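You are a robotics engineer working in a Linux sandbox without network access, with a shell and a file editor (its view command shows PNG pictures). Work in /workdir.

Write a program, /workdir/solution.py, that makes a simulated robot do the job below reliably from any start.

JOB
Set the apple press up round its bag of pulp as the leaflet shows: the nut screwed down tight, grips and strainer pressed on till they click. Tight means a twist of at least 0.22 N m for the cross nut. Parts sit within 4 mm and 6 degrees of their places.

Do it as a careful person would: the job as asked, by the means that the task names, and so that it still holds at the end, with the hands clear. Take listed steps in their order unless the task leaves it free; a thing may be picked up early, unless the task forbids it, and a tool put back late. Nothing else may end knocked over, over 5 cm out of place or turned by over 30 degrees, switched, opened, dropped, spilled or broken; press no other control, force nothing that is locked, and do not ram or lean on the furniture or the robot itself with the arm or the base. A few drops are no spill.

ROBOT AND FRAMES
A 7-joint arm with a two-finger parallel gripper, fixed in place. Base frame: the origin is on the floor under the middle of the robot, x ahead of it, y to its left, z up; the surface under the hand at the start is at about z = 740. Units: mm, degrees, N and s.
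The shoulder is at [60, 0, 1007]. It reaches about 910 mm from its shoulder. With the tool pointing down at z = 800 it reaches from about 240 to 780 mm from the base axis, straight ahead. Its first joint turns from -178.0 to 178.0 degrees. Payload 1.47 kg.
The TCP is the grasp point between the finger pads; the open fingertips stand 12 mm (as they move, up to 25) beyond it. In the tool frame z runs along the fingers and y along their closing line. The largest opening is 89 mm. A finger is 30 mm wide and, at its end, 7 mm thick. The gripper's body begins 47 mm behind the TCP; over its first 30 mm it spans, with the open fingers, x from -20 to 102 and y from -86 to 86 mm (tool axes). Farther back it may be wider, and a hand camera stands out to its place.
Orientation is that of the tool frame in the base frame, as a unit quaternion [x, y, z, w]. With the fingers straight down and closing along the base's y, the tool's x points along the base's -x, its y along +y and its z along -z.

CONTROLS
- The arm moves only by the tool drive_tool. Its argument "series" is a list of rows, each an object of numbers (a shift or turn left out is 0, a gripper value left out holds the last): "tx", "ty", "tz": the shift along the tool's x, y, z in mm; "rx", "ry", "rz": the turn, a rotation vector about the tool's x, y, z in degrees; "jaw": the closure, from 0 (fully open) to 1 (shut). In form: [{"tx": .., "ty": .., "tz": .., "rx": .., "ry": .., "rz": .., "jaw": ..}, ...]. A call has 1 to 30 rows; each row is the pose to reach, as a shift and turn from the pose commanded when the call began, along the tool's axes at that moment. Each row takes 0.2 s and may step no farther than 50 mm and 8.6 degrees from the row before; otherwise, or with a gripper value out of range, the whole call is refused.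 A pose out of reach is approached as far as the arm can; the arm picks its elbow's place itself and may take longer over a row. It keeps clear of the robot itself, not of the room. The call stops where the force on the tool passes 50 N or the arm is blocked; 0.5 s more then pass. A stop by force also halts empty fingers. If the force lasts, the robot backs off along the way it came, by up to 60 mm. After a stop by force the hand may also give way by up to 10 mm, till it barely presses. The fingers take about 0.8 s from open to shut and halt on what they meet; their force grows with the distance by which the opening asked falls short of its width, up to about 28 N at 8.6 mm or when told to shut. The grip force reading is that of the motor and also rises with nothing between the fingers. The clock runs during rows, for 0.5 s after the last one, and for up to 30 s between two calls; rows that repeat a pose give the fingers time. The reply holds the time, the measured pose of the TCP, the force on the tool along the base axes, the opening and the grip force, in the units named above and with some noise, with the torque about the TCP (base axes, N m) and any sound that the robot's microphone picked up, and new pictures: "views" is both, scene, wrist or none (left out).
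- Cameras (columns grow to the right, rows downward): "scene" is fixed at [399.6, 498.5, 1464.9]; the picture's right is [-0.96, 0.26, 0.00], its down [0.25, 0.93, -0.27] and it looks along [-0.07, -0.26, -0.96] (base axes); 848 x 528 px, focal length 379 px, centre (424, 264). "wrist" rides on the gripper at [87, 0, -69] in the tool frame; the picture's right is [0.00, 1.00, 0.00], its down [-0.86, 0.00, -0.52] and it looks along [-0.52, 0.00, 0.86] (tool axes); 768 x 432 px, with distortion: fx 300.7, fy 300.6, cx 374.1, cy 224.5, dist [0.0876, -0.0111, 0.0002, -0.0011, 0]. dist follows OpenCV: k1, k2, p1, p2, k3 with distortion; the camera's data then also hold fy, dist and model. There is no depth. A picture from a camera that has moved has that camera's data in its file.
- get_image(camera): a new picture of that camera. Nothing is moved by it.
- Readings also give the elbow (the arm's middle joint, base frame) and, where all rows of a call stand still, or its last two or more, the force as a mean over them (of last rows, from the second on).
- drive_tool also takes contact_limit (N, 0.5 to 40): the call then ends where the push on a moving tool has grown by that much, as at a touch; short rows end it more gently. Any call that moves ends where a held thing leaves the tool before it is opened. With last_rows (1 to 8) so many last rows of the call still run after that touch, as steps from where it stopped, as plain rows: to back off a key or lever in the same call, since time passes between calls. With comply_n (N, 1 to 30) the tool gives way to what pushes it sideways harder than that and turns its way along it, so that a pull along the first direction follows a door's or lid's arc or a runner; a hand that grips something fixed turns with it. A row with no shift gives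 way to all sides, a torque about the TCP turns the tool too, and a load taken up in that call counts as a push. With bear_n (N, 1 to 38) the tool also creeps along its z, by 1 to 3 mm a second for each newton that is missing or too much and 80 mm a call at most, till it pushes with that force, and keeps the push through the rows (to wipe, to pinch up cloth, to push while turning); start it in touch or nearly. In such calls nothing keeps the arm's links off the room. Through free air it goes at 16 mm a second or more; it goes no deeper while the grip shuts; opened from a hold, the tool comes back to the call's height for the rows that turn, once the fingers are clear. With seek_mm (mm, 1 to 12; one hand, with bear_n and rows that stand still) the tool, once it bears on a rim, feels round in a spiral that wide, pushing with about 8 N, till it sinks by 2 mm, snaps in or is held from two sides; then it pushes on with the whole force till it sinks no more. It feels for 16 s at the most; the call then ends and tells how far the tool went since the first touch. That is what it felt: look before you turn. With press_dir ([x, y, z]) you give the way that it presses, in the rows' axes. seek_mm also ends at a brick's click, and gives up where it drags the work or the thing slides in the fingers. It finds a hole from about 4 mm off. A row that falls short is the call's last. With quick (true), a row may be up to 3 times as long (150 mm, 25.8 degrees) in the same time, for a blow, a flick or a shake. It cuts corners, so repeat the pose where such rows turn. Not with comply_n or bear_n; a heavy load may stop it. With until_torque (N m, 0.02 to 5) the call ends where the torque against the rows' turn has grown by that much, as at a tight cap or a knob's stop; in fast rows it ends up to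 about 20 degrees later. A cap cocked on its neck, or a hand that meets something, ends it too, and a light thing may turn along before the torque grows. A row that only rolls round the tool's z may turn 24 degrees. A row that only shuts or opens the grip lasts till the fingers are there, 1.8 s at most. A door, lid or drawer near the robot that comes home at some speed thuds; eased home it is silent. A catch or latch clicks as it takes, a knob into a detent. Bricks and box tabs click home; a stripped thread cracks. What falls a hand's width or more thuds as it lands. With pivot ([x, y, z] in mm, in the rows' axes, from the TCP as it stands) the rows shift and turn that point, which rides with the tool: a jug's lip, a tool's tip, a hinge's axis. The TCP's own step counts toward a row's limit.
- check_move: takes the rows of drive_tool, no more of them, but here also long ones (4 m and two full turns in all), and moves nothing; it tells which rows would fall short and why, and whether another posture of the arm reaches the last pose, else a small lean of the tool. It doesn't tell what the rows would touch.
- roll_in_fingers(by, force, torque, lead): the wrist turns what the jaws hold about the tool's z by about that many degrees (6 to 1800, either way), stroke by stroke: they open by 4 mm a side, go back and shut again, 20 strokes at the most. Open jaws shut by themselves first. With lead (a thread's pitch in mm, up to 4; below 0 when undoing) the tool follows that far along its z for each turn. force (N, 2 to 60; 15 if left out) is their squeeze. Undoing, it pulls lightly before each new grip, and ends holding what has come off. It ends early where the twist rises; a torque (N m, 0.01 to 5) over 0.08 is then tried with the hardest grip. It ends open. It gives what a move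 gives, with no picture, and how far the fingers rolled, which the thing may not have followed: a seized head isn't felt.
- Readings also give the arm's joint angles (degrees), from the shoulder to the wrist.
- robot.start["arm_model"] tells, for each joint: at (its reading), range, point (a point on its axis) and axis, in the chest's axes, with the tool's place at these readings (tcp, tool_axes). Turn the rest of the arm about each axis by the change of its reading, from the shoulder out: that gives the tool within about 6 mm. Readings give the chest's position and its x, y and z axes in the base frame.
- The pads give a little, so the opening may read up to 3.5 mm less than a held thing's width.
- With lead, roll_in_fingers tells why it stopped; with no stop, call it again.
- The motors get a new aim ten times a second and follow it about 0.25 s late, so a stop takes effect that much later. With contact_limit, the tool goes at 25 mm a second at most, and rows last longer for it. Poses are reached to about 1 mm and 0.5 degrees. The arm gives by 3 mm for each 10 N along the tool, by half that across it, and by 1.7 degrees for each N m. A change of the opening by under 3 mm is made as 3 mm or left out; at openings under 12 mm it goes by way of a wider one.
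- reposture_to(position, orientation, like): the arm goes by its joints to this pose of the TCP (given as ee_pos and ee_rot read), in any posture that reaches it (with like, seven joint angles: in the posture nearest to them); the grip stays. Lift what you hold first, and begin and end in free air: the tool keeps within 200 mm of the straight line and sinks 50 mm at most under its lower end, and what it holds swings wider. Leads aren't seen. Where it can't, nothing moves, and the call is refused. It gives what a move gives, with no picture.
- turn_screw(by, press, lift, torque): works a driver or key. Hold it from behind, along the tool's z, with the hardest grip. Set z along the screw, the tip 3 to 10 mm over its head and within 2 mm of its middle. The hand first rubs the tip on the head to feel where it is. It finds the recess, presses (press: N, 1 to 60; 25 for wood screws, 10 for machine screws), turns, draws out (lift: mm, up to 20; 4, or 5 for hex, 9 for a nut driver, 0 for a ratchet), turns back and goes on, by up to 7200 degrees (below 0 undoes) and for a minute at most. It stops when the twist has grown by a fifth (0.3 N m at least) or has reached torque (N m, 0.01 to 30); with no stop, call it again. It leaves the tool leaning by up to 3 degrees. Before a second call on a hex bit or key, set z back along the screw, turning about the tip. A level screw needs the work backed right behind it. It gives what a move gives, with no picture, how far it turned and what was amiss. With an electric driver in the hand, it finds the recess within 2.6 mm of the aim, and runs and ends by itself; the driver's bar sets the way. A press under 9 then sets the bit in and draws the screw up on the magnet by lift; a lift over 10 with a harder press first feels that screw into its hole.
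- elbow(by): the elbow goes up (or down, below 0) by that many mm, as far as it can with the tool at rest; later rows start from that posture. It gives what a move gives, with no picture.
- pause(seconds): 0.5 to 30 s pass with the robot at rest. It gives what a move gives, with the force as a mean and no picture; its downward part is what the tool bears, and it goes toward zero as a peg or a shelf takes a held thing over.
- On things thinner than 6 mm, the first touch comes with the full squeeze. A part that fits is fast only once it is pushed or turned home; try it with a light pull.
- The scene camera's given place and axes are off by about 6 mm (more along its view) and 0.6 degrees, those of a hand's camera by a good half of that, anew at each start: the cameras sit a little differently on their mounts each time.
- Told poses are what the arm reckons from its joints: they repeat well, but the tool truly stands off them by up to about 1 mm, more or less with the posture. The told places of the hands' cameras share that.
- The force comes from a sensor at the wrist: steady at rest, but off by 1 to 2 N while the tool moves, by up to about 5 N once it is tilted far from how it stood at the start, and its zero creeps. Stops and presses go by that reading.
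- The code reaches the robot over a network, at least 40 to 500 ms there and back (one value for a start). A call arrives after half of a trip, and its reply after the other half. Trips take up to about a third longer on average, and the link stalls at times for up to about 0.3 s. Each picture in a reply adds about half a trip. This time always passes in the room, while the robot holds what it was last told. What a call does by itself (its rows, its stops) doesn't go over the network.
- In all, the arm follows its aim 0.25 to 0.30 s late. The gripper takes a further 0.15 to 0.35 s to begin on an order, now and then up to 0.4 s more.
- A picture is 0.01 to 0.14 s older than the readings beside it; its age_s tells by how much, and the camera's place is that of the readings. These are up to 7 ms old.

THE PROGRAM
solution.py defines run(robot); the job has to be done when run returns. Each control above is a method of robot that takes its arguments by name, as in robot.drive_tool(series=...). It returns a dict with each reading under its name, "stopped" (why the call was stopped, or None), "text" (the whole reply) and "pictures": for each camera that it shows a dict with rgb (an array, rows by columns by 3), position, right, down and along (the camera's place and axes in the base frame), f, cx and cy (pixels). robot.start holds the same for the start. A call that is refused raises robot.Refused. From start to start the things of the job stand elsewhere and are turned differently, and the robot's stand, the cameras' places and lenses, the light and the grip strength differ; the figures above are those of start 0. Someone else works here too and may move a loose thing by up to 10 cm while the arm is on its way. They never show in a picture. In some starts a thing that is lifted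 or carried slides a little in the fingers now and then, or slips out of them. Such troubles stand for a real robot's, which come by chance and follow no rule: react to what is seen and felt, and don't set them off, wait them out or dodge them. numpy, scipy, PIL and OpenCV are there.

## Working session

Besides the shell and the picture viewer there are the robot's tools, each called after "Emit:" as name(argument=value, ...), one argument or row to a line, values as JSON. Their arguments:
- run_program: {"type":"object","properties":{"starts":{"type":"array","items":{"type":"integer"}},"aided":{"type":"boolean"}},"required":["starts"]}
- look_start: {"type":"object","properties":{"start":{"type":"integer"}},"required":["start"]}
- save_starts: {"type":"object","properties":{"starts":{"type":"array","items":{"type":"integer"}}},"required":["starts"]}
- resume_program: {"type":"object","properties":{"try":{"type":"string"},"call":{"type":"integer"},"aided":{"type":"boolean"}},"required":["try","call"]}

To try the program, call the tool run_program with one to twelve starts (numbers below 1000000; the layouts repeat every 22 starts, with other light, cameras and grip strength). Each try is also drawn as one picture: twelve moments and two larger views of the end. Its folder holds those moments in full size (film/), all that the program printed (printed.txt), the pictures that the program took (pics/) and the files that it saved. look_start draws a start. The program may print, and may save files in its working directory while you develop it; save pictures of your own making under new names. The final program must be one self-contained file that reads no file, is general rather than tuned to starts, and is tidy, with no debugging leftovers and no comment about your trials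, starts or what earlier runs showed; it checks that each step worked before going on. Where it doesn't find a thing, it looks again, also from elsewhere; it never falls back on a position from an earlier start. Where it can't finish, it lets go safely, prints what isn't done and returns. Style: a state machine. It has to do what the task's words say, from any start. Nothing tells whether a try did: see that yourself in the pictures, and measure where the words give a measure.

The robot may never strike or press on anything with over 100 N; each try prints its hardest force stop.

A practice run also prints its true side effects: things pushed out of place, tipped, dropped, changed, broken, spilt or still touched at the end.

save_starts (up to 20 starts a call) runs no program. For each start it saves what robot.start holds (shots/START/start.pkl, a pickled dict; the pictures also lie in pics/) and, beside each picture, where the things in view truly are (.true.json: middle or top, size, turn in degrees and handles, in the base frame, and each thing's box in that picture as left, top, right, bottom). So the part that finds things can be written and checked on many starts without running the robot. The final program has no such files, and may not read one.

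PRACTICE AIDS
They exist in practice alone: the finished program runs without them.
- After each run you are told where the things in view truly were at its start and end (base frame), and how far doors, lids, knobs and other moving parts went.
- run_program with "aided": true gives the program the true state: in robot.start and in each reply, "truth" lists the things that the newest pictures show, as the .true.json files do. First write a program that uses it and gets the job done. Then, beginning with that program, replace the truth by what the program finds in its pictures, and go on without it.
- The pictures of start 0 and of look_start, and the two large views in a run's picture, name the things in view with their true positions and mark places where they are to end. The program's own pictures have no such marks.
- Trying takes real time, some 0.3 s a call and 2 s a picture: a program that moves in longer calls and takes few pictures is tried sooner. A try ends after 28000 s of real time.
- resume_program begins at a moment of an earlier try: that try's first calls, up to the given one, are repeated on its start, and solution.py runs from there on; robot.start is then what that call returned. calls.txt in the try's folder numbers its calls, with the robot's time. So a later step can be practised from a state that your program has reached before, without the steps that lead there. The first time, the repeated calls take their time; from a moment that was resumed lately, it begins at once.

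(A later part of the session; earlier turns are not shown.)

```bash
cd /workdir; cat src/f_planning.py src/g_steps.py
```

```text
# ---------------------------------------------------------------- choosing a grasp

def all_round(z, width):
    return [((0, 0, z), turn(z=a)[:3, 0], width, 0.0) for a in range(0, 180, 15)]


def slat(k, z, cost):
    return apply(turn(z=16.3 * k), (79.6, 0, z)), turn(z=16.3 * k)[:3, 0], 8.8, cost


X, Y = np.eye(3)[:2]
SLATS = [((77.5, 0, 97), X, 13.0, 0.0), *[slat(k, 97, 0.5 * abs(k)) for k in (-5, -3, -2, 2, 3, 5)],
         *[slat(k, 8, 2.0) for k in (-5, -2, 2, 5)]]
# Where the pads may take a part: a point, the closing line, the width there and a cost.
HANDLES = {
    "green half": SLATS, "red half": SLATS,
    "pin": all_round(96, 18.8) + all_round(99, 18.8),
    "half plate": [((CRIB, y, 27), X, 22.0, abs(y) / 50) for y in range(-24, 25, 8)] + [((37.6, 0, 7), X, 73.5, 3.0)],
    "block": [((x, 0, 16), Y, 22.0, abs(x) / 25) for x in range(-40, 41, 10)]
    + [((x, 0, 12), axis, width, 3.0) for x in (-53, -20, 0, 20, 53) for axis, width in ((Y, 22.0), (UP, 24.0))],
    "thrust plate": all_round(20, 33.6),
    "nut": [((0, 0, 16), Y, 30.0, 0.0), ((0, 0, 8), Y, 30.0, 1.0), ((0, 0, 12), UP, 24.0, 0.0)]
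    + [((x, 0, z), X, 9.6, 0.0) for x in (-PEG_X, PEG_X) for z in (32, 35)],
    "grip": all_round(27, 24.0) + [((0, 0, 22), UP, 44.0, 1.0)],
    "dish": [((x, 0, 35), X, 3.0, 0.3) for x in (-48.5, 48.5)]
    + [((x, y, 35), Y, 3.0, 0.5) for x in (-24, 24) for y in (-26.5, 26.5)]
    + [((x, 0, z), Y, 56.0, 2.0 * (z < 20)) for x in (-28, 28) for z in (10, 34)] + [((x, 0, 22), UP, 44.0, 2.0) for x in (-40, 40)],
    "strainer": all_round(31, 27.6) + all_round(35, 27.6),
}
BITES = {4: 0.6, 8: 0.15, 12: 0.0}
SIDEWAYS = {-11: 0.8, -8: 0.3, 0: 0.0, 8: 0.3, 11: 0.8}
STEEPEST, TIGHTEST, FAR, BACK = 72.0, 1.0, 16.0, 36.0
FIT, SHIFT, TIP, TOPPLE = "fit it", "shift it on the bench", "tip it upright", "let it topple"


class Grasps:
    """All the ways to hold one kind of part, as poses of the tool in the part's frame."""

    def __init__(self, kind):
        rows = []
        for point, across, width, cost in HANDLES[kind]:
            first = unit(np.cross(np.cross(across, UP if abs(across[2]) < 0.5 else Y), across))
            for y, angle in itertools.product((across, -across), range(0, 360, 10)):
                frame = shift(*point)
                frame[:3, :3] = np.c_[np.cross(y, first), y, first] @ turn(y=angle)[:3, :3]
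                rows += [(frame @ shift(-side, 0, bite - fingertip(width)), width, cost + BITES[bite] + SIDEWAYS[side])
                         for bite in BITES for side in SIDEWAYS]
        self.shape, self.fits = SHAPES[kind], {}
        self.tools, self.widths, self.costs = (np.array(column) for column in zip(*rows))
        self.tips = np.array([fingertip(width) for width in self.widths])

    def suit(self, purpose):
        """Which grasps suit a purpose: the nut is tipped by a peg, fitted along its axis and else taken by its hub."""
        if self.shape is not SHAPES["nut"]:
            return np.ones(len(self.tools), bool)
        along_axis = (self.tools[:, 2, 2] < -0.999) & (length(self.tools[:, :2, 3]) < 1)
        return {TIP: self.widths < 12, FIT: along_axis}.get(purpose, self.widths > 12)

    def above(self, pose, floor):
        """Which grasps lean no more than they may and keep the hand above the floor, with the part at this pose."""
        upward, heights = pose[2, :3] @ self.tools[:, :3, :3], self.tools[:, :3, 3] @ pose[2, :3] + pose[2, 3]
        tips = self.tips * upward[:, 2] - 15 * np.abs(upward[:, 0]) - (self.widths / 2 + 16) * np.abs(upward[:, 1])
        usable = (heights + tips > floor + 2) & (-upward[:, 2] > np.cos(np.radians(STEEPEST)))
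        usable[usable] = heights[usable] + (upward[usable] @ HAND.corners.T).min(1) > floor + 6
        return usable

    def fit(self, k):
        """Whether the hand touches the part with its pads alone."""
        if k not in self.fits:
            self.fits[k] = all(gap((shape, self.tools[k]), (self.shape, np.eye(4))) > 1.0
                               for shape in (finger_shape(self.widths[k] + 5), HAND))
        return self.fits[k]


def gap(one, other):
    """A lower bound of the distance between two things, each (shape, pose), up to FAR."""
    least = FAR
    for (shape, pose), (body, place) in ((one, other), (other, one)):
        between = inverse(place) @ pose
        middle = apply(between, shape.middle)
        if length(middle - np.clip(middle, body.low, body.high)) > shape.radius + FAR:
            return FAR
        points = apply(between, shape.points)
        points = points[((points > body.low - FAR) & (points < body.high + FAR)).all(1)]
        if len(points):
            least = min(least, body.distance(points).min())
    return least


class Move:
    """What is to be done with a part: where the tool picks it and how the tool then holds it (both in the
    part's frame), its width there, the opening to come with, how far it comes in along the fingers,
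    and the poses on the part's way, the last one its goal."""

    def __init__(self, part, purpose, pick, tool, width, opening, back, route):
        self.part, self.purpose, self.pick, self.tool, self.width = part, purpose, pick, tool, width
        self.opening, self.back, self.route, self.origin = opening, back, route, part.pose


class Planner:
    """Chooses grasps that the arm reaches and that keep the hand clear of everything."""
    RISES = (20, 55, 100, 160, 230)

    def __init__(self, site, kinematics):
        self.site, self.kinematics, self.grasps = site, kinematics, {}

    def grasps_of(self, kind):
        if kind not in self.grasps:
            self.grasps[kind] = Grasps(kind)
        return self.grasps[kind]

    def postures(self, tools):
        """The joint angles for tool poses, and a cost for each that is infinite out of reach."""
        keys = np.round(np.c_[tools[:, :3, 3] / 14, tools[:, :3, 1:3].reshape(-1, 6) * 12]).astype(int)
        _, first, which = np.unique(keys, axis=0, return_index=True, return_inverse=True)
        joints, reached = self.kinematics.solve(tools[first])
        lifts = np.clip(BENCH_Z + SPINDLE_Z + 70 - tools[first, 2, 3], 50, 110)
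        lifted, liftable = self.kinematics.solve([shift(z=lift) @ tool for lift, tool in zip(lifts, tools[first])])
        strain = np.maximum(self.kinematics.strain(joints), self.kinematics.strain(lifted))
        strain[~reached | ~liftable | (np.abs(lifted - joints).max(1) > 60)] = np.inf
        lean = np.degrees(np.arccos(np.clip(-tools[:, 2, 2], -1, 1)))
        slant = np.degrees(np.arccos(np.clip(-tools[:, 2, :3] @ CAMERA_VIEW, -1, 1)))
        return joints[which.ravel()], strain[which.ravel()] + 0.5 * (lean / 45) ** 2 + 0.3 * (slant / 50) ** 2 + np.abs(tools[:, 2, 1])

    def clearance(self, tools, opening, joints, but=()):
        """How near the hand and arm come to anything at these tool poses and above the first and last of them."""
        centres, radii = self.kinematics.links(joints)
        things, least = self.site.things(*but) + self.site.bounds, min(FAR, (centres[:, 2] - radii).min() - self.site.bench_z)
        ends = [tools[0]] + [tools[-1]] * bool(np.abs(tools[-1] - tools[0])[:2].max() > 0.1)
        for tool in [*tools[::-1], *(shift(z=rise) @ end for rise in self.RISES for end in ends)]:
            balls = centres + tool[:3, 3] - tools[-1][:3, 3]
            for shape, pose in things:
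                least = min(least, gap((finger_shape(opening), tool), (shape, pose)), gap((HAND, tool), (shape, pose)) - 1.5)
                if shape.radius > 100 and shape is not self.site.bounds[-1][0]:
                    least = min(least, (shape.distance(apply(inverse(pose), balls)) - radii).min())
                if least < TIGHTEST:
                    return least
        return least

    def crowding(self, tools, opening, joints, but=()):
        """A cost that grows as the clearance shrinks."""
        clear = self.clearance(tools, opening, joints, but)
        return np.inf if clear < TIGHTEST else 5 / clear - 5 / FAR

    def tilted(self, part, angle):
        """The part's pose with its far side raised by an angle, as fingers that reach out so will leave it."""
        outward = unit((part.centre - self.kinematics.shoulder) * [1, 1, 0])
        pose = about(part.centre, turn(*angle * np.cross(outward, UP))) @ part.pose
        return shift(z=apply(part.pose, part.shape.corners)[:, 2].min() - apply(pose, part.shape.corners)[:, 2].min()) @ pose

    def choose(self, parts, purpose, routes, shun, tilt=0.0):
        """The best move of one of the parts along one of the routes, or None.  Shunned grasps cost more."""
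        grasps, floor = self.grasps_of(parts[0].kind), self.site.bench_z
        origins, goals = [self.tilted(part, tilt) for part in parts], [route[-1] for route in routes]
        pickable = [grasps.suit(purpose) & grasps.above(origin, floor) for origin in origins]
        placeable = [grasps.above(goal, floor) & np.any(pickable, 0) for goal in goals]
        if not np.any(placeable):
            return None
        pick_joints, pick_costs = self.posture_table(origins, grasps, pickable & np.any(placeable, 0))
        place_joints, place_costs = self.posture_table(goals, grasps, np.array(placeable))
        costs = pick_costs[:, None] + place_costs[None] + grasps.costs
        for tool in shun:
            costs += 0.8 * (np.einsum("nij,ij->n", grasps.tools[:, :3, :3], tool[:3, :3]) > 2.9)
        known, best, lowest = {}, None, np.inf
        for p, r, k in zip(*np.unravel_index(np.argsort(costs, axis=None), costs.shape)):
            cost, part, tool, width = costs[p, r, k], parts[p], grasps.tools[k], grasps.widths[k]
            if cost >= lowest - 0.1 or len(known) > (400 if best else 2500):
                break
            if not grasps.fit(k):
                continue
            grasp, opening = origins[p] @ tool, width + 14 + tilt / 3
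            ends = [([pose @ tool for pose in routes[r]], width + 8, place_joints[r, k]), ([grasp], opening, pick_joints[p, k])]
            keys = [(np.round(np.array(tools)[[0, -1], :3] * [30, 30, 30, 1]).astype(int).tobytes(), wide) for tools, wide, _ in ends]
            for key, end in zip(keys, ends):
                if key not in known and cost + sum(known.get(key, 0) for key in keys) < lowest:
                    known[key] = self.crowding(*end, [part])
            cost += sum(known.get(key, np.inf) for key in keys)
            back = self.way_in(part, grasp, opening, pick_joints[p, k]) if cost < lowest else None
            if back is not None:
                best, lowest = Move(part, purpose, inverse(part.pose) @ grasp, tool, width, opening, back, routes[r]), cost
                best.cost = cost
        return best

    def way_in(self, part, grasp, opening, joints):
        """0 if the fingers can come straight down to a grasp, BACK if they can come in lengthwise, else None."""
        def misses_part(tools):
            return all(gap((finger_shape(opening), tool), part) > 1 for tool in tools)
        if misses_part(shift(z=z) @ grasp for z in (0, 6, 14, 28, 50, 80)):
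            return 0.0
        tools = [grasp @ shift(z=-BACK * share) for share in (1, 0.6, 0.3, 0)]
        if misses_part(tools) and self.clearance(tools, opening, joints, [part]) > TIGHTEST:
            return BACK if self.clearance(tools[:1], opening, joints) > TIGHTEST else None
        return None

    def best_route(self, part, hold, width, routes):
        """The best of the routes for a part that sits so in the fingers, or None if none is open."""
        ways = [np.array(route) @ inverse(hold) for route in routes]
        joints, costs = self.postures(np.array([tools[-1] for tools in ways]))
        best, lowest = None, np.inf
        for k in np.argsort(costs)[:40]:
            low = min(apply(ways[k][-1], shape.corners)[:, 2].min() for shape in (HAND, finger_shape(width + 8)))
            if costs[k] < lowest and low > self.site.bench_z + 1:
                cost = costs[k] + self.crowding(ways[k], width + 8, joints[k], [part])
                best, lowest = (routes[k], cost) if cost < lowest else (best, lowest)
        return best

    def posture_table(self, poses, grasps, usable):
        """Joint angles and costs for each pose of a part and each grasp; infinite costs for those not usable."""
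        which, ks = np.nonzero(usable)
        joints, costs = np.zeros((*usable.shape, 7)), np.full(usable.shape, np.inf)
        joints[which, ks], costs[which, ks] = self.postures(np.array(poses)[which] @ grasps.tools[ks])
        return joints, costs

    def pressing(self, point):
        """The best tool pose that has the shut fingertips on a point from above."""
        tools = np.array([shift(*point) @ tool_down(heading, pitch) @ shift(z=-fingertip(0))
                          for heading in range(0, 360, 15) for pitch in (0, -8, 8)])
        joints, costs = self.postures(tools)
        costs += 20 * (1 + tools[:, 2, 2])
        for k in np.flatnonzero(np.isfinite(costs)):
            costs[k] += self.crowding([shift(z=8) @ tools[k]], 0, joints[k])
        if np.isinf(costs.min()):
            raise Trouble("the fingers can't get at it")
        return tools[costs.argmin()]

    def view_of(self, part):
        """A tool pose over the press from which the hand camera sees a part there."""
        way = bearing(part.centre - self.kinematics.shoulder)
        views = np.array([viewpoint(part.centre, way + side, 25, max(BENCH_Z + 480 - part.centre[2], 200))
                          for side in range(90, 271, 30)])
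        return views[self.postures(views)[1].argmin()]

    def next_move(self, parts, routes, shun):
        """A move that gains something; else one that lays a part where there is such a move; else one that lets it topple."""
        move, rests = self.gaining_move(parts, routes, shun), RESTS[parts[0].kind]
        for tilt, part in itertools.product((0, 16, 22, 28), parts):
            for rest in [resting(part.shape, -part.pose[2, :3]), *rests[:2] * (tilt == 0)]:
                move = move or self.shifting(part, [rest], shun, lambda: self.gaining_move([part], routes, ()), tilt)
        for rest, angle, part in itertools.product(rests[:2], (20, 35, 50, 62), parts):
            if move is None and np.abs(rest[2, :3] - part.pose[2, :3]).max() > 0.3:
                move = self.choose([part], TOPPLE, self.to_free_spots(part, self.toppling(part.shape, rest, angle)), shun)
        return move

    def gaining_move(self, parts, routes, shun):
        """The move that fits one of the parts, else one that stands a part upright, else None."""
        move, upright = self.choose(parts, FIT, routes, shun), RESTS[parts[0].kind][0]
        for part in parts:
            if move is None and part.pose[2, 2] < 0.8 < upright[2, 2]:
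                move = self.tipping(part, shun) or self.shifting(part, [upright], shun, lambda: True)
        return move

    @staticmethod
    def toppling(shape, rest, angle):
        """The poses that lean by an angle from a resting pose, and from which a shape surely falls back into it."""
        def down(lean, way):
            return -(turn(*turn(z=way)[:3, 0] * lean) @ rest)[2, :3]
        return [grounded(shape, down(angle, way)) for way in range(0, 360, 90)
                if resting(shape, down(angle + 10, way))[2, :3] @ rest[2, :3] > 0.9]

    def to_free_spots(self, part, poses):
        """Routes that set a part down in one of these poses, turned any way, where the bench is free."""
        return [[shift(*spot + UP * z) @ turn(z=yaw) @ pose for z in (25, 0)]
                for spot in self.free_spots(part) for pose in poses for yaw in range(0, 360, 30)]

    def shifting(self, part, poses, shun, useful, tilt=0.0):
        """A move to a free spot of the bench, where the part, in one of these poses, has to pass a test."""
        here, routes = part.pose, self.to_free_spots(part, poses)
        for _ in range(12):
            move = self.choose([part], SHIFT, routes, shun, tilt)
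            if move is None:
                break
            part.pose = move.route[-1]
            passed, part.pose = useful(), here
            if passed:
                return move
            routes = [route for route in routes if np.abs(route[-1] - move.route[-1])[:3, :3].max() > 0.1]
        return None

    def tipping(self, nut, shun):
        """The move that rolls a nut from its side over the rim of its hub; None for any other part."""
        if nut.kind != "nut" or abs(nut.pose[2, 2]) > 0.7:
            return None
        bore = nut.pose[:3, 2]
        axis, angle = unit(np.cross(bore, UP)), angle_between(bore, UP)
        rim = nut.pose[:3, 3] - HUB_RADIUS * np.cross(axis, bore)
        return self.choose([nut], TIP, [[shift(z=0.6 * share) @ about(rim, turn(*axis * angle * share)) @ nut.pose
                                         for share in np.linspace(0, 1, 7)[1:]]], shun)

    def free_spots(self, part, count=3):
        """Points of the bench with room round them, handy for the arm."""
        site = self.site
        grid = np.dstack(np.meshgrid(*[np.arange(a + 60, b - 59, 20) for a, b in zip(site.low, site.high)]))
        spots = apply(site.press.pose, level(grid.reshape(-1, 2), 0))
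        room = np.minimum(grid - site.low, site.high - grid).min(-1).ravel() + 30
        for (shape, pose), z in itertools.product(site.things(part), (8, 66)):
            room = np.minimum(room, shape.distance(apply(inverse(pose), spots + z * UP)))
        room -= part.shape.radius
        reach = length((spots - self.kinematics.shoulder)[:, :2])
        cost = np.maximum(70 - room, 0) + 0.3 * np.abs(reach - 450) + 0.03 * length(spots - part.centre) + 1e4 * (room < 12)
        chosen = []
        while len(chosen) < count and cost.min() < 1e4:
            chosen.append(spots[cost.argmin()])
            cost[length(spots - chosen[-1]) < 90] = np.inf
        return chosen


# ---------------------------------------------------------------- the leaflet's steps

class Step:
    """A part's place in the press's frame, the ways to it as shifts from that place, and the turns that it may
    have there.  Its bearers, each a thing's number in the assembly and a point of it, are what it has to meet;
    its gate, given likewise, is what it has to get past on the way.  A part that has to be fastened stands
    proud of its place till it is."""

    def __init__(self, kind, place, ways, bearers, turns=(0,), proud=0.0, gate=()):
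        self.kind, self.place, self.ways, self.turns, self.proud = kind, place, ways, turns, proud
        self.bearers, self.gate = bearers, gate

    def frame(self, assembly, bearers=()):
        """The press's frame, moved as the bearers are off their seats."""
        if self.kind == "grip":
            return assembly[NUT].pose
        press, bearers = assembly[PRESS].pose, bearers or self.bearers
        meant = np.array([point for _, point in bearers], float)
        found = np.array([apply(inverse(press) @ assembly[k].pose @ inverse(assembly[k].seat), point) for k, point in bearers])
        yaw = wrap(bearing(found[-1] - found[0]) - bearing(meant[-1] - meant[0])) * (length((meant[-1] - meant[0])[:2]) > 10)
        return press @ shift(*found.mean(0)) @ turn(z=yaw) @ shift(*-meant.mean(0))

    def concerned(self, assembly):
        """The things of the assembly that the part has to meet or get past."""
        return [assembly[k] for k in sorted({k for k, _ in [*self.bearers, *self.gate]})]

    def routes(self, frame):
        return [[frame @ shift(*offset) @ self.place @ turn(z=angle) for offset in [*way, (0, 0, self.proud)]]
                for way in self.ways for angle in self.turns]

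    def seats(self, frame):
        """The poses that a part may have in its place, or nearly in it."""
        turns = range(0, 180, 10) if self.kind == "nut" else (0,)
        return [frame @ shift(z=z) @ self.place @ turn(z=angle) for z in (0, 5, 11) for angle in turns]

    def seat_of(self, part, frame):
        """The place, with that of its turns that is nearest to the part's."""
        yaw = bearing((inverse(frame @ self.place) @ part.pose)[:2, 0])
        return self.place @ turn(z=yaw if self.turns is ANY_TURN else min(self.turns, key=lambda angle: abs(wrap(yaw - angle))))

    def has(self, part, frame, fastened):
        """Whether a part is in its place.  One that is fastened there can only be off by the error of the measure."""
        over, within = (0.0, 5.0) if fastened else (self.proud, 3.5)
        offset, middle = inverse(frame @ self.seat_of(part, frame)) @ part.pose, part.shape.middle
        miss = apply(offset, middle) - middle
        if self.kind == "block" and offset[2, 3] + CRIB * abs(offset[2, 0]) + 11 * abs(offset[2, 1]) > 2.4:
            return False
        return length(miss - UP * np.clip(miss[2], 0, over)) < within and length(as_vector(offset)[3:]) < 5


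def from_above(height):
    return [[(0, 0, height)]]


def block_step(layer, side):
    """A block lies in the notches of the two battens or blocks under it."""
    frame, under = turn(z=90 * layer) @ shift(0, CRIB * side, 178 + 16 * layer), HALF_PLATES + 2 * layer
    return Step("block", frame, from_above(18), [(under + k, apply(frame, (x, 0, 0))) for k, x in enumerate((CRIB, -CRIB))], END_FOR_END)


def half_plate_step(side):
    """A half plate goes down between spindle and basket; the second one lies true to the first."""
    spindle, second = (SPINDLE, BAG_Z * UP), side < 0
    bearers = [(HALF_PLATES, (0, -CRIB, BAG_Z)), spindle, (HALF_PLATES, (0, CRIB, BAG_Z))] if second else [spindle]
    return Step("half plate", shift(z=BAG_Z) @ turn(z=90 - 90 * side), [[(10 * side, 0, 33), (0, 0, 33)]], bearers,
                gate=[spindle, (BASKET + second, BAG_Z * UP)])


ANY_TURN, END_FOR_END = range(0, 360, 15), (0, 180)
PRESS, SPINDLE, BASKET, HALF_PLATES, NUT = 0, 1, 2, 6, 15
THRUST_Z, NUT_Z = 234.0, 260.0
BY_TRAY, BY_SPINDLE = [(PRESS, TRAY_Z * UP)], [(SPINDLE, SPINDLE_Z * UP)]
LEAFLET = [
    *[Step(kind, shift(z=TRAY_Z) @ turn(z=90 - 90 * side), [[(6 * side, 0, 92), (6 * side, 0, 3.5), (0, 0, 3.5)]], BY_TRAY)
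      for kind, side in (("green half", 1), ("red half", -1))],
    *[Step("pin", shift(0, PIN_Y * side, 77.5), from_above(89),
           [(k, (0, PIN_Y * side, BAG_Z)) for k in (PRESS, BASKET, BASKET + 1)], ANY_TURN) for side in (1, -1)],
    *[half_plate_step(side) for side in (1, -1)],
    *[block_step(layer, side) for layer in range(3) for side in (1, -1)],
    Step("thrust plate", shift(z=THRUST_Z), from_above(SPINDLE_Z - THRUST_Z + 10), BY_SPINDLE, ANY_TURN),
    Step("nut", shift(z=NUT_Z), from_above(SPINDLE_Z - NUT_Z + 10), BY_SPINDLE, ANY_TURN, 11.5),
    *[Step("grip", shift(PEG_X * side, 0, 19.2), from_above(30), [(NUT, None)], ANY_TURN, 1.3) for side in (1, -1)],
    Step("dish", shift(DISH_X), [[(x, y, 9), (0, 0, 9)] for x, y in ((-58, 0), (-14, 62), (-14, -62))], BY_TRAY, END_FOR_END),
    Step("strainer", shift(OUTLET_X, 0, 58), from_above(26), BY_TRAY, ANY_TURN, 1.0),
]
```

```bash
cd /workdir; sed -n 1,290p src/h_job.py
```

```text
# ---------------------------------------------------------------- the job

IN_HAND = np.array([2.0, 0.5, 2.0, 1.0, 3.0, 0.7])
NEAR_PRESS = np.array([2.0, 2.0, 1.0, 0.15, 0.15, 0.3])
SLIPS = [(0, 0, 0), (0, 5, 0), (0, 0, 9), (0, 0, -9), (6, 0, 0), (-6, 0, 0), (0, 0, 20), (0, 0, -20)]
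HOPS = [(0, 0), (0, 0), (1.2, 0), (-1.2, 0), (0, 1.2), (0, -1.2), (1.2, 1.2), (-1.2, -1.2), (1.2, -1.2), (-1.2, 1.2),
        (2.4, 0), (-2.4, 0), (0, 2.4), (0, -2.4)]
ON_THREAD = np.array([1.5, 1.5, 5.0, 0.5, 0.5, 6.0])
WRIST_END, CRANK, TIGHT, FIRMEST = 168.0, 46.0, 0.38, 44.0


class Job:
    """A state machine: each state is a method that returns the next state."""
    TRIES = 16

    def __init__(self, robot):
        self.robot, self.arm = robot, Arm(robot)
        self.site = self.planner = self.move = None
        self.steps, self.tries, self.shunned = list(LEAFLET), 0, []
        self.held = self.hold = self.grasped_at = self.planned_in = self.placed = self.last_seen = None
        self.drift, self.trail, self.fastened = np.eye(4), [], False

    @property
    def step(self):
        return self.steps[0]

    @property
    def frame(self):
        return self.step.frame(self.site.assembly)

    def run(self):
        state = self.survey
        while state:
            try:
                state = state()
            except (Trouble, self.robot.Refused) as trouble:
                print(f"{self.steps[0].kind if self.steps else 'end'}: {trouble}")
                state = self.recover if self.steps else None

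    # ---- moving and looking

    def is_clear(self, tool):
        """Whether the hand and what it holds have room at a tool pose."""
        moving = [(finger_shape(self.arm.opening), tool), (HAND, tool)] + ([(self.held.shape, tool @ self.hold)] if self.held else [])
        standing = self.site.things(self.held) + self.site.bounds if self.site else []
        return all(gap(one, other) > 10 for one in moving for other in standing)

    def can_stand(self, tool, opening):
        """Whether the arm reaches a pose, and has ample room there and above it."""
        joints, reached = self.arm.kinematics.solve(tool)
        return reached[0] and (self.planner is None or self.planner.clearance([tool], opening, joints[0]) > 10)

    def travel(self, goal, opening=None):
        """Carries the hand and what it holds over everything on the bench to a pose."""
        points = [finger_shape(0).corners, HAND.corners]
        if self.held:
            points.append(apply(self.hold, self.held.shape.corners))
        hang = max(-(np.vstack(points) @ pose[2, :3]).min() for pose in (self.arm.aim, goal))
        tops = [apply(pose, shape.corners)[:, 2].max() for shape, pose in self.site.fitted] if self.site else []
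        self.arm.travel(goal, max([BENCH_Z + SPINDLE_Z, *tops]) + 60 + hang, self.is_clear, opening)

    def views_of(self, point, sides, distance):
        """Pictures of a point from these sides of the way to it, as far as the arm gets there."""
        pictures, way = [], bearing(point - self.arm.kinematics.shoulder)
        for side in sides:
            views = [viewpoint(point, way + side, pitch, distance) for pitch in (31 if side == 180 else 0, 15, 40, 52)]
            for view in [view for view in views if self.can_stand(view, MAX_OPENING)][:1]:
                self.travel(view, MAX_OPENING)
                pictures.append(self.arm.look())
        return pictures

    def sweep(self, aside=0.0):
        """Pictures of the whole bench, which the scene camera tells the direction of."""
        arm, shoulder = self.arm, self.arm.kinematics.shoulder
        scene = Picture(self.robot.get_image(camera="scene")["pictures"]["scene"], Camera())
        bench = scene.on_level(np.argwhere(scene.colours[::4, ::4] == BENCH)[:, ::-1] * 4, BENCH_Z) - shoulder
        ways = bearing(bench[length(bench[:, :2]) < 900].T)
        ways = (np.mean(np.percentile(ways, [2, 98])) if len(ways) > 50 else 0) + aside + np.arange(-60, 61, 30)
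        pictures = []
        for way in ways if bearing(arm.pose[:3, 3] - shoulder) < ways.mean() else ways[::-1]:
            self.travel(shift(*shoulder[:2]) @ turn(z=way) @ shift(470, 0, BENCH_Z + 420) @ tool_down(180, 32), MAX_OPENING)
            pictures.append(arm.look())
        return pictures

    def read_hold(self, picture, rounds):
        """Measures how the part sits in the fingers."""
        part, tool, others = self.held, self.arm.pose, self.seen_things(self.held)
        pads, rated = tool @ shift(z=fingertip(self.move.width) - 8), []
        for x, z, angle in SLIPS:
            guess = pads @ nudge([x, 0, z, 0, angle, 0]) @ inverse(pads) @ tool @ self.hold
            pose = fit([(part.shape, guess)], [picture], IN_HAND, pads, rounds, others) @ guess
            rated.append((support(part.shape, pose, [picture], others), pose))
            if rated[0][0] > 0.55:
                break
        rating, part.pose = max(rated, key=lambda pair: pair[0])
        self.log("hold", rating, len(rated), as_vector(inverse(pads) @ part.pose @ inverse(self.hold) @ inverse(tool) @ pads))
        if rating < 0.25:
            raise Trouble("it isn't seen in the fingers")
        self.hold = inverse(tool) @ part.pose

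    def has_hold(self):
        return self.arm.opening > max(self.move.width - 5.5, 0.6)

    def check_hold(self):
        if not self.has_hold():
            raise Trouble("it left the fingers")

    def seen_things(self, *but):
        """The things of the site where the latest picture of the press has them."""
        return [(shape, self.drift @ pose) for shape, pose in self.site.things(*but)]

    def read_press(self, picture, part):
        """Measures how far the press stands from where the arm, in this posture, takes it to be."""
        frame = self.site.press.pose @ shift(z=BAG_Z)
        self.drift = fit([thing for thing in self.site.assembly if thing is not part], [picture], NEAR_PRESS, frame,
                         WIDE[1:] + FINE, [(part.shape, self.drift @ part.pose)])
        self.log("press", as_vector(inverse(frame) @ self.drift @ frame))

    def read_part(self, part):
        """Measures a part at the press in a new picture, and tells how well the picture bears it out."""
        picture = self.arm.look()
        self.read_press(picture, part)
        others, guesses, spread = self.seen_things(part), [self.drift @ part.pose], LOOSE
        if part.kind == "nut" and self.step.kind == "nut" and length((part.pose - self.site.spindle.pose)[:2, 3]) < 5:
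            guesses = [self.drift @ self.site.spindle.pose @ shift(z=NUT_Z + height) @ turn(z=angle)
                       for height in (0, 5, 10) for angle in range(0, 180, 6)]
            guesses, spread = sorted(guesses, key=lambda pose: -likeness(part.shape, pose, [picture], others))[:4], ON_THREAD
        poses = [refine(part.shape, guess, [picture], spread, WIDE[len(guesses) == 1:] + FINE, others) for guess in guesses]
        rating, pose = max(((support(part.shape, pose, [picture], others), pose) for pose in poses), key=lambda pair: pair[0])
        part.pose = inverse(self.drift) @ pose
        self.site.refresh(self.step.concerned(self.site.assembly), picture, self.drift)
        return rating, picture

    def tool_for(self, pose):
        """The tool's pose that has the held part at this pose of the site."""
        return self.drift @ pose @ inverse(self.hold)

    def rise(self, height):
        """Goes straight up, gently at first, as far as the arm reaches."""
        poses = [shift(z=z) @ self.arm.aim for z in (3, 8, 16, 30, 50, 80, height) if z <= height]
        reached = self.arm.kinematics.solve(poses)[1]
        self.arm.follow([pose for k, pose in enumerate(poses) if k < 4 or reached[k]])

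    def log(self, *values):
        pass

    # ---- states

    def survey(self):
        arm, sweep = self.arm, self.sweep(15 * (self.tries % 3) * (-1) ** self.tries)
        sight_fingers(sweep, arm.pose, arm.opening)
        view = TopView(sweep, shift(z=BENCH_Z), (-100, -700), (800, 700))
        rated = [best_fit("press", guess, sweep, []) for guess in view.guesses(SHAPES["press"], np.eye(4), 3)]
        rating, press = max(rated, key=lambda pair: pair[0], default=(0, None))
        if rating < 0.3:
            raise Trouble("the press isn't in view")
        pictures = sweep + self.views_of(apply(press.pose, 90 * UP), (180, 265, 95, 20), 370)
        upright = shift(*press.pose[:3, 3]) @ turn(z=bearing(press.pose[:2, 0]))
        press.pose = fit([(press.shape, upright), (SHAPES["spindle"], upright)], pictures, (6, 6, 2, 0, 0, 3), upright,
                         COARSE[1:] + FINE + FINE, camera=arm.camera) @ upright
        if rate(press, pictures, []) < 0.55:
            raise Trouble("the press isn't seen well")
        self.site = Site(press, pictures, arm.kinematics.shoulder)
        self.site.search(STOCK, pictures)
        self.planner, self.tries = Planner(self.site, arm.kinematics), 0
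        self.log("survey", as_vector(press.pose), as_vector(arm.camera.mount), [k for k in STOCK if self.site.missing(k)])
        return self.plan

    def plan(self):
        if not self.steps:
            return self.finish
        self.tries += 1
        if self.tries > self.TRIES:
            return self.give_up
        step = self.step
        parts = [thing for thing in self.site.loose if thing.kind == step.kind]
        if not parts:
            raise Trouble("it isn't in view")
        self.placed = next((part for part in parts if step.has(part, self.frame, self.fastened)), None)
        if self.placed:
            self.travel(self.planner.view_of(self.placed), MAX_OPENING)
            return self.inspect
        misplaced = [part for part in parts if self.site.on_press(part)]
        self.move = self.planner.next_move(misplaced or parts, step.routes(self.frame), self.shunned)
        if self.move is None:
            self.site.loose = [thing for thing in self.site.loose if thing not in parts]
            raise Trouble("no grasp fits")
        self.planned_in = self.frame
        self.log("plan", step.kind, self.move.purpose, self.move.cost, self.move.part.centre, apply(self.move.tool, [0, 0, fingertip(self.move.width)]), self.move.tool[2, [0, 2]])
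        return self.approach

    def approach(self):
        """Goes over the part and checks that it and its neighbours still lie as they were seen."""
        move, site, part = self.move, self.site, self.move.part
        ready, before = part.pose @ move.pick @ shift(z=-move.back), part.centre
        height = max(ready[2, 3] + 55, site.bench_z + 150)
        hovers = [shift(z=height - pose[2, 3]) @ pose for pose in (ready @ shift(z=-back) for back in (60, 30, 0))]
        self.travel(next((pose for pose in hovers[:-1] if self.can_stand(pose, move.opening)), hovers[-1]), move.opening)
        self.drift = np.eye(4)
        if site.on_press(part):
            rating, picture = self.read_part(part)
        else:
            picture = self.arm.look()
            rating = site.find_again(part, picture)
        self.log("seen", rating, part.centre - before)
        if rating < Site.LIKELY:
            site.loose.remove(part)
        if site.review([picture], before) or rating < Site.LIKELY:
            self.last_seen = move.origin
            return self.search
        change = as_vector(inverse(move.origin) @ part.pose)
        return self.grasp if length(part.centre - before) < 9 and length(change[3:]) < 12 else self.plan

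    def grasp(self):
        arm, move = self.arm, self.move
        goal = self.grasped_at = self.drift @ move.part.pose @ move.pick
        ready = goal @ shift(z=-move.back)
        arm.follow([shift(z=arm.aim[2, 3] - ready[2, 3]) @ ready, shift(z=50) @ ready])
        arm.settle(shift(z=42) @ ready, 0.8)
        if not arm.drive(arm.line(ready, 5) + arm.line(goal, 5, ready), contact_limit=5):
            if length((arm.pose - goal)[:3, 3]) > 2.5:
                raise Trouble("the fingers met something on the way down")
            arm.move(shift(z=1) @ arm.aim)
        arm.set_opening(0)
        self.log("grasp", arm.opening, move.width, as_vector(inverse(self.grasped_at) @ arm.pose), arm.force)
        if not -4.5 < arm.opening - move.width < 2.5 or arm.opening < 0.6:
            raise Trouble("the fingers didn't close on it")
        self.hold, self.drift = inverse(move.tool), np.eye(4)
        if move.purpose == TIP:
            return self.tip
        self.held = move.part
        return self.lift

    def tip(self):
        """Rolls the nut upright, with its weight on the bench."""
        arm, move = self.arm, self.move
        aside = self.grasped_at @ inverse(move.origin @ move.tool)
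        rows, last = [], arm.aim
        for pose in move.route:
            rows += arm.line(aside @ pose @ move.tool, start=last)
            last = rows[-1]
        if not arm.drive(rows + [last], contact_limit=12):
            raise Trouble("it met something as it was tipped")
        self.log("tipped", arm.opening, arm.force, arm.torque)
        self.held = move.part
        return self.release

    def lift(self):
        self.fastened, self.arm.heard = False, ""
        if not self.arm.move(shift(z=8) @ self.arm.aim, 4, contact_limit=15):
            self.check_hold()
            self.held = None
            raise Trouble("it is stuck")
        self.rise(110 if self.grasped_at[2, 3] < BENCH_Z + 220 else 60)
        self.log("lifted", self.arm.opening, self.arm.force, self.arm.torque)
        self.check_hold()
        self.read_hold(self.arm.look(), COARSE[1:] + FINE)
        return self.carry

    def carry(self):
        """Takes the part to the start of its route; if it has slid in the fingers, of a route that is still open."""
        move = self.move
        if self.has_slid():
            routes = self.step.routes(self.planned_in) if move.purpose == FIT else [move.route]
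            move.route = self.planner.best_route(self.held, self.hold, move.width, routes)
            if move.route is None:
                raise Trouble("it has slid too far in the fingers")
            move.tool = inverse(self.hold)
        self.travel(shift(z=4) @ self.tool_for(move.route[0]))
        self.check_hold()
        return self.line_up

    def has_slid(self):
        slip = as_vector(self.hold @ self.move.tool)
        return length(slip[:3]) > 4 or length(slip[3:]) > 4

    def line_up(self):
        """Takes the part along its route to just over its place, measuring on the way."""
        arm, move = self.arm, self.move
        for k in range(len(move.route) - 1):
            if k and not arm.move(self.tool_for(move.route[k]), 5, contact_limit=5):
                raise Trouble("it met something on the way in")
            if k == 0 or move.route[k][2, 3] < move.route[k - 1][2, 3] - 1:
                self.centre_on(k)
            self.trail.append(arm.aim)
        return self.lower

    def centre_on(self, k):
```

```bash
cd /workdir; sed -n 290,545p src/h_job.py; cat tmp/base.py tmp/v.py lg
```

```text
    def centre_on(self, k):
        """Brings the held part to a pose of its route by what the pictures show of it and of what it has to meet."""
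        arm, move, site = self.arm, self.move, self.site
        for _ in range(3):
            before, picture = self.tool_for(move.route[k]), arm.look()
            self.read_hold(picture, WIDE + FINE)
            if move.purpose == FIT:
                self.held.pose = inverse(self.drift) @ self.held.pose
                self.read_press(picture, self.held)
                self.held.pose = inverse(self.drift) @ arm.pose @ self.hold
                site.refresh(self.step.concerned(site.assembly), picture, self.drift)
                move.route = [self.frame @ inverse(self.planned_in) @ pose for pose in move.route]
                self.log("frame", as_vector(inverse(site.press.pose) @ self.frame), as_vector(inverse(self.planned_in) @ self.frame))
                self.planned_in = self.frame
            if self.has_slid() and self.planner.best_route(self.held, self.hold, move.width, [move.route]) is None:
                raise Trouble("it has slid too far in the fingers")
            change = as_vector(inverse(before) @ self.tool_for(move.route[k]))
            arm.settle(self.tool_for(move.route[k]))
            self.check_hold()
            if length(change[:3]) < 3 and length(change[3:]) < 3:
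                break

    def descend(self, aside, slack):
        """Lowers the part, shifted aside, till it touches.  Tells how far over its goal it then is."""
        arm, goal = self.arm, self.tool_for(self.move.route[-1])
        if self.move.purpose == FIT and self.step.gate:
            gate = self.step.frame(self.site.assembly, self.step.gate) - self.frame
            if arm.aim[2, 3] - goal[2, 3] > 22:
                over = shift(*gate[:2, 3] + aside) @ goal
                way = [shift(z=arm.aim[2, 3] - goal[2, 3]) @ over] * 2
                if not arm.drive(way + arm.line(shift(z=18) @ over, 2, way[0]), contact_limit=4):
                    return arm.pose[2, 3] - goal[2, 3]
                aside = (0, 0)
        goal = shift(*aside) @ goal
        way = [shift(z=arm.aim[2, 3] - goal[2, 3]) @ goal] * 2
        if way[0][2, 3] > goal[2, 3] + slack + 9:
            way += arm.line(shift(z=slack + 8) @ goal, 3, way[0])
        arm.drive(way + arm.line(shift(z=-5) @ goal, 1.2, way[-1]), contact_limit=3.5)
        return arm.pose[2, 3] - goal[2, 3]

    def lower(self):
        """Lowers the part till it touches.  If that comes too early, it measures again and then tries round about."""
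        arm, step, fitting = self.arm, self.step, self.move.purpose == FIT
        slack = 2.5 if fitting and step.kind != "dish" else 4.0
        for k, hop in enumerate(HOPS if fitting else HOPS[:2]):
            if k == 1:
                arm.move(shift(z=self.tool_for(self.move.route[-2])[2, 3] - arm.aim[2, 3]) @ arm.aim, 8)
                self.centre_on(-2)
            elif k:
                arm.move(shift(z=max(3, 11 - height)) @ arm.aim, 4)
            height = self.descend(self.site.press.pose[:2, :2] @ hop, slack)
            self.check_hold()
            self.log("lowered", k, height, bool(arm.stopped), arm.force, (arm.pose - self.tool_for(self.move.route[-1]))[:2, 3] @ self.site.press.pose[:2, :2])
            if fitting and step.turns is ANY_TURN and k and height >= slack:
                height -= arm.pose[2, 3]
                arm.bear([arm.aim] * 2, 8, seek_mm=4)
                height += arm.pose[2, 3]
                self.log("sought", height, arm.force)
            if height < slack:
                return self.start_thread if step.kind == "nut" and fitting else self.release
        raise Trouble("it doesn't go into its place")

    def start_thread(self):
        """Gives the nut its first part of a turn, bearing on it lightly."""
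        arm, centre = self.arm, (self.arm.aim @ self.hold)[:3, 3]
        angles = np.arange(6, min(180, WRIST_END - arm.joints[6]), 6)
        arm.bear([about(centre, turn(z=-angle)) @ arm.aim for angle in angles], 3, until_torque=0.3)
        self.log('started', 'z', (inverse(self.drift @ self.site.press.pose) @ arm.pose @ self.hold)[2, 3], 'j7', arm.joints[6], 'F', arm.force, 'T', arm.torque, arm.opening, arm.stopped)
        return self.release

    def release(self):
        arm, part, move = self.arm, self.held, self.move
        part.pose, self.held, self.trail = inverse(self.drift) @ arm.pose @ self.hold, None, []
        arm.set_opening(move.width + 8)
        if abs(arm.aim[2, 1]) > 0.3 or move.purpose == TOPPLE:
            arm.move(arm.aim @ shift(z=-BACK), 8, opening=move.width + 14)
        self.rise(70 if arm.aim[2, 3] < BENCH_Z + 260 else 45)
        if move.purpose == FIT:
            self.placed, self.fastened = part, "snap" in arm.heard
            return self.inspect
        if move.purpose == TOPPLE:
            self.site.loose.remove(part)
            self.last_seen = part.pose
            return self.search
        part.pose = self.site.settled(part)
        return self.plan

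    def inspect(self):
        """Checks that the part sits in its place, and goes on to fasten it or to the next step."""
        part, step, site = self.placed, self.step, self.site
        rating, picture = self.read_part(part)
        self.log("placed", rating, as_vector(inverse(self.frame @ step.seat_of(part, self.frame)) @ part.pose))
        if rating < 0.4:
            site.loose.remove(part)
            raise Trouble("it isn't seen in its place")
        if not step.has(part, self.frame, self.fastened):
            self.placed, self.fastened = None, False
            return self.plan
        if step.proud and not self.fastened:
            return self.spin if part.kind == "nut" else self.press_home
        part.seat = step.seat_of(part, self.frame)
        if not step.proud:
            x, y, _ = apply(inverse(site.press.pose), part.centre) - apply(part.seat, part.shape.middle)
            yaw = bearing((inverse(site.press.pose @ part.seat) @ part.pose)[:2, 0])
            part.pose = site.press.pose @ shift(x, y) @ part.seat @ about(part.shape.middle, turn(z=yaw))
            site.refresh([part], picture, self.drift)
        site.loose.remove(part)
        site.fitted.append(part)
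        self.steps.pop(0)
        self.move, self.placed, self.tries, self.shunned, self.fastened = None, None, 0, [], False
        return self.plan

    def crank(self, angle):
        """The tool's pose that has the shut fingertips beside the nut's hub, in this direction from it."""
        point = apply(self.drift @ self.site.spindle.pose, (NUT_Z + 10) * UP) + CRANK * turn(z=angle)[:3, 0]
        return shift(*point) @ tool_down(bearing(self.site.press.centre - self.arm.kinematics.shoulder) + 180) @ shift(z=-fingertip(0))

    def twist(self, idle):
        """The tool's twist on the nut in N m, from how its readings differ from the idle ones."""
        arm = self.arm
        lever = (arm.pose - self.drift @ self.site.spindle.pose)[:3, 3] / 1000
        return arm.torque[2] - idle[1][2] + np.cross(lever, arm.force - idle[0])[2]

    def spin(self):
        """Pushes the nut round by its bar with the shut fingers, slowly as it gets stiff, till it is tight."""
        arm = self.arm
        angle = first = bearing(self.placed.pose[:2, 0]) + 90
        self.travel(shift(z=50) @ self.crank(angle), 0)
        if not arm.move(self.crank(angle), 5, contact_limit=4):
            raise Trouble("the fingers met something on the way down")
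        arm.rest()
        idle, wary = (arm.force, arm.torque), 0
        while self.twist(idle) < TIGHT:
            if first - angle > 10 * 360:
                raise Trouble("the thread doesn't take it")
            if wary > 0 or self.twist(idle) > 0.12:
                angle, wary = angle - 3, wary - 1
                arm.drive([self.crank(angle)] * 3)
            else:
                stopped = not arm.drive([self.crank(angle - 10 * k) for k in range(1, 16)], contact_limit=5)
                angle += wrap(bearing((arm.aim - self.drift @ self.site.spindle.pose)[:2, 3]) - angle)
                wary = 6 * stopped
            self.log('spin', first - angle, self.twist(idle), arm.force - idle[0], bool(arm.stopped))
        arm.drive([self.crank(angle + back) for back in (5, 10, 15, 20, 25)])
        self.rise(50)
        arm.set_opening(60)
        self.fastened = True
        return self.inspect

    def press_home(self):
        """Presses on the part with the shut fingers, harder step by step, till it clicks."""
        arm, part = self.arm, self.placed
        tool = self.planner.pressing(apply(part.pose, part.shape.high[2] * UP))
        self.travel(shift(z=35) @ tool, 0)
        self.read_press(arm.look(), part)
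        tool = self.drift @ tool
        arm.settle(shift(z=6) @ tool)
        idle, arm.heard = arm.force, ""
        if arm.move(shift(z=-5) @ tool, 1.2, contact_limit=4) or arm.pose[2, 3] - tool[2, 3] > 4:
            raise Trouble("the fingers didn't come down on it")
        self.log("touch", (arm.pose - tool)[:3, 3], arm.force)
        while "snap" not in arm.heard and arm.force[2] - idle[2] < FIRMEST:
            sideways = 0.2 * (arm.force - idle)[:2]
            if not arm.drive([shift(*sideways, -2) @ arm.aim] * 2) or length((arm.pose - tool)[:3, 3]) > 7:
                raise Trouble("the fingers slid off it")
        self.log("pushed", (arm.aim - tool)[:3, 3], (arm.pose - tool)[:3, 3], arm.force, arm.heard)
        self.rise(70)
        arm.set_opening(50)
        self.fastened = True
        return self.inspect

    def recover(self):
        """Gets the hand empty and clear."""
        arm, trail = self.arm, self.trail
        self.tries, self.trail = self.tries + 1, []
        if self.tries > self.TRIES:
            return self.give_up
        if self.site is None:
            return self.survey
        arm.rest(1.0)
        if self.move:
            self.shunned.append(self.move.tool)
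        if self.held and self.has_hold():
            arm.follow([shift(z=max(0, pose[2, 3] - arm.aim[2, 3])) @ arm.aim for pose in trail[-1:]] + trail[::-1])
            return self.set_aside
        if self.held:
            self.held.pose = arm.pose @ self.hold
            self.site.loose.remove(self.held)
        if self.move and not self.placed:
            arm.set_opening(max(arm.opening + 8, self.move.width + 8))
        self.held = None
        self.rise(50)
        if self.placed or self.move:
            self.last_seen = (self.placed or self.move.part).pose
        return self.search

    def set_aside(self):
        """Finds a place to put the held part down: where it came from, else a free spot."""
        move, part, planner = self.move, self.held, self.planner
        back = [[shift(z=z) @ move.origin @ turn(z=yaw) for z in (50, 0)] for yaw in self.step.turns if move.origin[2, 2] > 0.99]
        choices = [back] * (move.purpose == FIT and length((move.origin - self.site.press.pose)[:2, 3]) > 160)
        choices += [planner.to_free_spots(part, [rest]) for rest in RESTS[part.kind][:2]]
        choices += [planner.to_free_spots(part, [grounded(part.shape, -(self.grasped_at @ self.hold)[2, :3])])]
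        for routes in filter(None, choices):
            route = planner.best_route(part, self.hold, move.width, routes)
            if route:
                move.route, move.purpose, move.tool, self.drift = route, SHIFT, inverse(self.hold), np.eye(4)
                return self.carry
        return self.give_up

    def search(self):
        """Looks for what is missing: near where the trouble was, in its place, and then all over the bench."""
        site, step, last = self.site, self.step, self.last_seen
        self.move = self.placed = self.last_seen = None
        self.drift = np.eye(4)
        if last is not None:
            around = centre_of(SHAPES[step.kind], last)
            from_press = length((around - site.press.pose[:3, 3])[:2])
            around[2] = site.bench_z + (BAG_Z if from_press < 110 else 20)
            pictures = self.views_of(around, (180, 110, 250), 330)
            site.review(pictures, around)
            if site.missing(step.kind) and from_press < 250:
                site.adopt(step.kind, [last, *step.seats(self.frame)], pictures, LOOSE)
            site.search(STOCK, pictures, around)
            site.search([step.kind], pictures, around, every_side=True)
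        if site.missing(step.kind):
            pictures = self.sweep(15 * (self.tries % 3) * (-1) ** self.tries)
            site.search(STOCK, pictures)
            site.search([step.kind], pictures, every_side=True)
        self.log("searched", [(k, site.missing(k)) for k in STOCK if site.missing(k)])
        return self.plan

    def give_up(self):
        """Puts what the hand holds back where it was picked, lets go and goes up."""
        arm = self.arm
        try:
            if self.held and self.has_hold():
                self.travel(shift(z=60) @ self.grasped_at)
                arm.move(self.grasped_at, 3, contact_limit=4)
            arm.set_opening(arm.opening + 10)
            self.rise(80)
        except (Trouble, self.robot.Refused) as trouble:
            print(f"The hand couldn't be cleared: {trouble}")
        print("Not done:", ", ".join(step.kind for step in self.steps))

    def finish(self):
        self.arm.follow(self.arm.ascent(self.arm.aim, BENCH_Z + 440, self.is_clear), MAX_OPENING)
        print("The press is set up.")


def run(robot):
    Job(robot).run()
import sys,pickle,glob,os,json,time
_src=''.join(open(f).read() for f in sorted(glob.glob('/workdir/src/[a-z]_*.py')))
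with open(f'/workdir/tmp/sol{os.getpid()}.tmp','w') as _f: _f.write(_src)
os.replace(f'/workdir/tmp/sol{os.getpid()}.tmp','/workdir/tmp/sol.py')
sys.path.insert(0,'/workdir/tmp')
from sol import *
def load(s): return pickle.load(open(f'/workdir/shots/{s}/start.pkl','rb'))
KN={'half plate':'half plate','press block':'block','thrust plate':'thrust plate','blue juice dish':'dish','green basket half':'green half','red basket half':'red half','basket pin':'pin','cross nut':'nut','outlet strainer':'strainer','yellow grip':'grip'}
def truth_pose(t):
    k=KN[t['name']];c=np.array(t['centre']);y=t['yaw'];S=SHAPES[k]
    if k.endswith(' half') or k=='half plate': R=turn(z=y+90)
    elif k=='dish': R=turn(z=y+90)
    elif k=='nut' and t['tilt']>45: R=turn(z=y)@turn(x=90)
    elif k=='grip' and t['tilt']>45: R=turn(z=y)@turn(y=90)
    else: R=turn(z=y)
    return k,shift(*c)@R@shift(*-S.middle)
def truths(s):
    out=[]
    for c in('scene','wrist'):
        for t in json.load(open(f'/workdir/shots/{s}/pics/000_{c}.true.json'))['things']:
            if not any(t['centre']==o['centre'] for o in out): out.append(t)
    return [truth_pose(t) for t in out]
def true_press(s):
    T=dict((k,T) for k,T in truths(s))['strainer'];y=round(bearing(T[:3,0])+90)
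    return shift(T[0,3],T[1,3],740)@turn(z=y)@shift(90,-435)
def toolof(d):
    T=shift(*d['ee_pos']);T[:3,:3]=Rotation.from_quat(d['ee_rot']).as_matrix();return T
import sol
class _Dummy:
    survey=plan=carry=None
class _U(pickle.Unpickler):
    def find_class(s,m,n): return _Dummy if m=='__main__' else super().find_class(m,n)
    def persistent_load(s,k): return getattr(sol,k[6:],_Dummy) if k.startswith('class:') else FEET if k=='feet' else SHAPES[k]
def rundir(r): return glob.glob(f'/workdir/runs/{r}*')[0]
def look(r,n):
    d=_U(open(f'{rundir(r)}/look{n}.pkl','rb')).load();cam=Camera();cam.mount=d['mount'];T=d['told']
    d['pic']=Picture(dict(rgb=cv2.imdecode(d['rgb'],1),right=T[:3,0],down=T[:3,1],along=T[:3,2],position=T[:3,3],f=d['focal'][0],fy=d['focal'][1],cx=d['centre'][0],cy=d['centre'][1],dist=d['lens']),cam);d['pic'].fingers=[(finger_shape(d['opening']),d['tool'])]
    return d
def looks(r): return sorted(int(f.split('look')[-1][:-4]) for f in glob.glob(f'{rundir(r)}/look*.pkl'))
def state(r,n): return _U(open(f'{rundir(r)}/st{n}.pkl','rb')).load()
def draw(pic,things,scale=1,extra=()):
    im=cv2.resize(pic.rgb.astype(np.uint8),None,fx=scale,fy=scale,interpolation=cv2.INTER_CUBIC)
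    for k,t in enumerate(things):
        e=Edges(pic,*t,[o for o in things if o is not t])
        for p in e.pixels: cv2.circle(im,tuple(((p+.5)*scale-.5).round().astype(int)),1 if scale>1.5 else 0,(255,0,255),-1)
    for sh,T in extra:
        for p in pic.project(apply(T,sh.points)):
            if pic.holds(p): cv2.circle(im,tuple(((p+.5)*scale-.5).round().astype(int)),1,(0,255,255),-1)
    return im
def save(im,name='a'): cv2.imwrite(f'/workdir/tmp/{name}.png',im[...,::-1])
np.set_printoptions(suppress=True,precision=2,linewidth=160)
def true_site(s):
    ref=pickle.load(open('/workdir/tmp/site19.pkl','rb'));P=true_press(s);K=Kinematics(load(s))
    site=Site.__new__(Site);site.press=Thing('press',P);site.fitted=[];site.spindle=Thing('spindle',P);site.low,site.high=ref.low,ref.high
    site.fixtures=[(sh,P) for sh,_ in ref.fixtures];site.bounds=[(sh,P) for sh,_ in ref.bounds[:-1]]+[(ref.bounds[-1][0],shift(*K.shoulder))]
    site.loose=[Thing(k,T) for k,T in truths(s)]+[Thing('rack',P@shift(-35,435))]
    return site,K
def runpics(r,cam):
    out=[]
    for f in sorted(glob.glob(f'{rundir(r)}/pics/*wrist.png')):
        if not os.path.exists(f[:-3]+'json'): continue
        d=json.load(open(f[:-3]+'json'));d['rgb']=cv2.imread(f)[...,::-1];out.append((os.path.basename(f),d))
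        if len(out)>12: break
    return out
from base import *
# v.py RUN n[:x0,y0,x1,y1[,scale]] ...
r=sys.argv[1];ims=[]
for a in sys.argv[2:]:
    n,*c=a.split(':')
    d=look(r,int(n));site=d['site'];pic=d['pic']
    things=[(sh,d['drift']@T) for sh,T in site.things(d['held'])]
    if d['held']: things.append((d['held'].shape,d['tool']@d['hold']))
    c=[int(v) for v in c[0].split(',')] if c else [0,0,768,432,1]
    s=c[4] if len(c)>4 else max(1,768//(c[2]-c[0]))
    im=draw(pic,things,s);raw=draw(pic,[],s)
    cut=lambda im:im[c[1]*s:c[3]*s,c[0]*s:c[2]*s]
    ims.append(np.hstack([cut(raw),cut(im)]))
w=max(i.shape[1] for i in ims)
save(np.vstack([np.pad(i,((0,0),(0,w-i.shape[1]),(0,0))) for i in ims]))
#!/bin/sh
# lg RUN FROM TO : log lines between two call numbers
awk -v a=$2 -v b=$3 '/^[a-z_]+ #/{n=substr($2,2)+0; if(n>=a&&n<=b) printf "\n%s %s:", $1, $2; next} n>=a&&n<=b{sub(/^ +/,""); gsub(/; the commanded.*/,""); printf " | %s", $0}' runs/$1/log.txt | grep -v ':$' | cut -c1-${4:-700}
```

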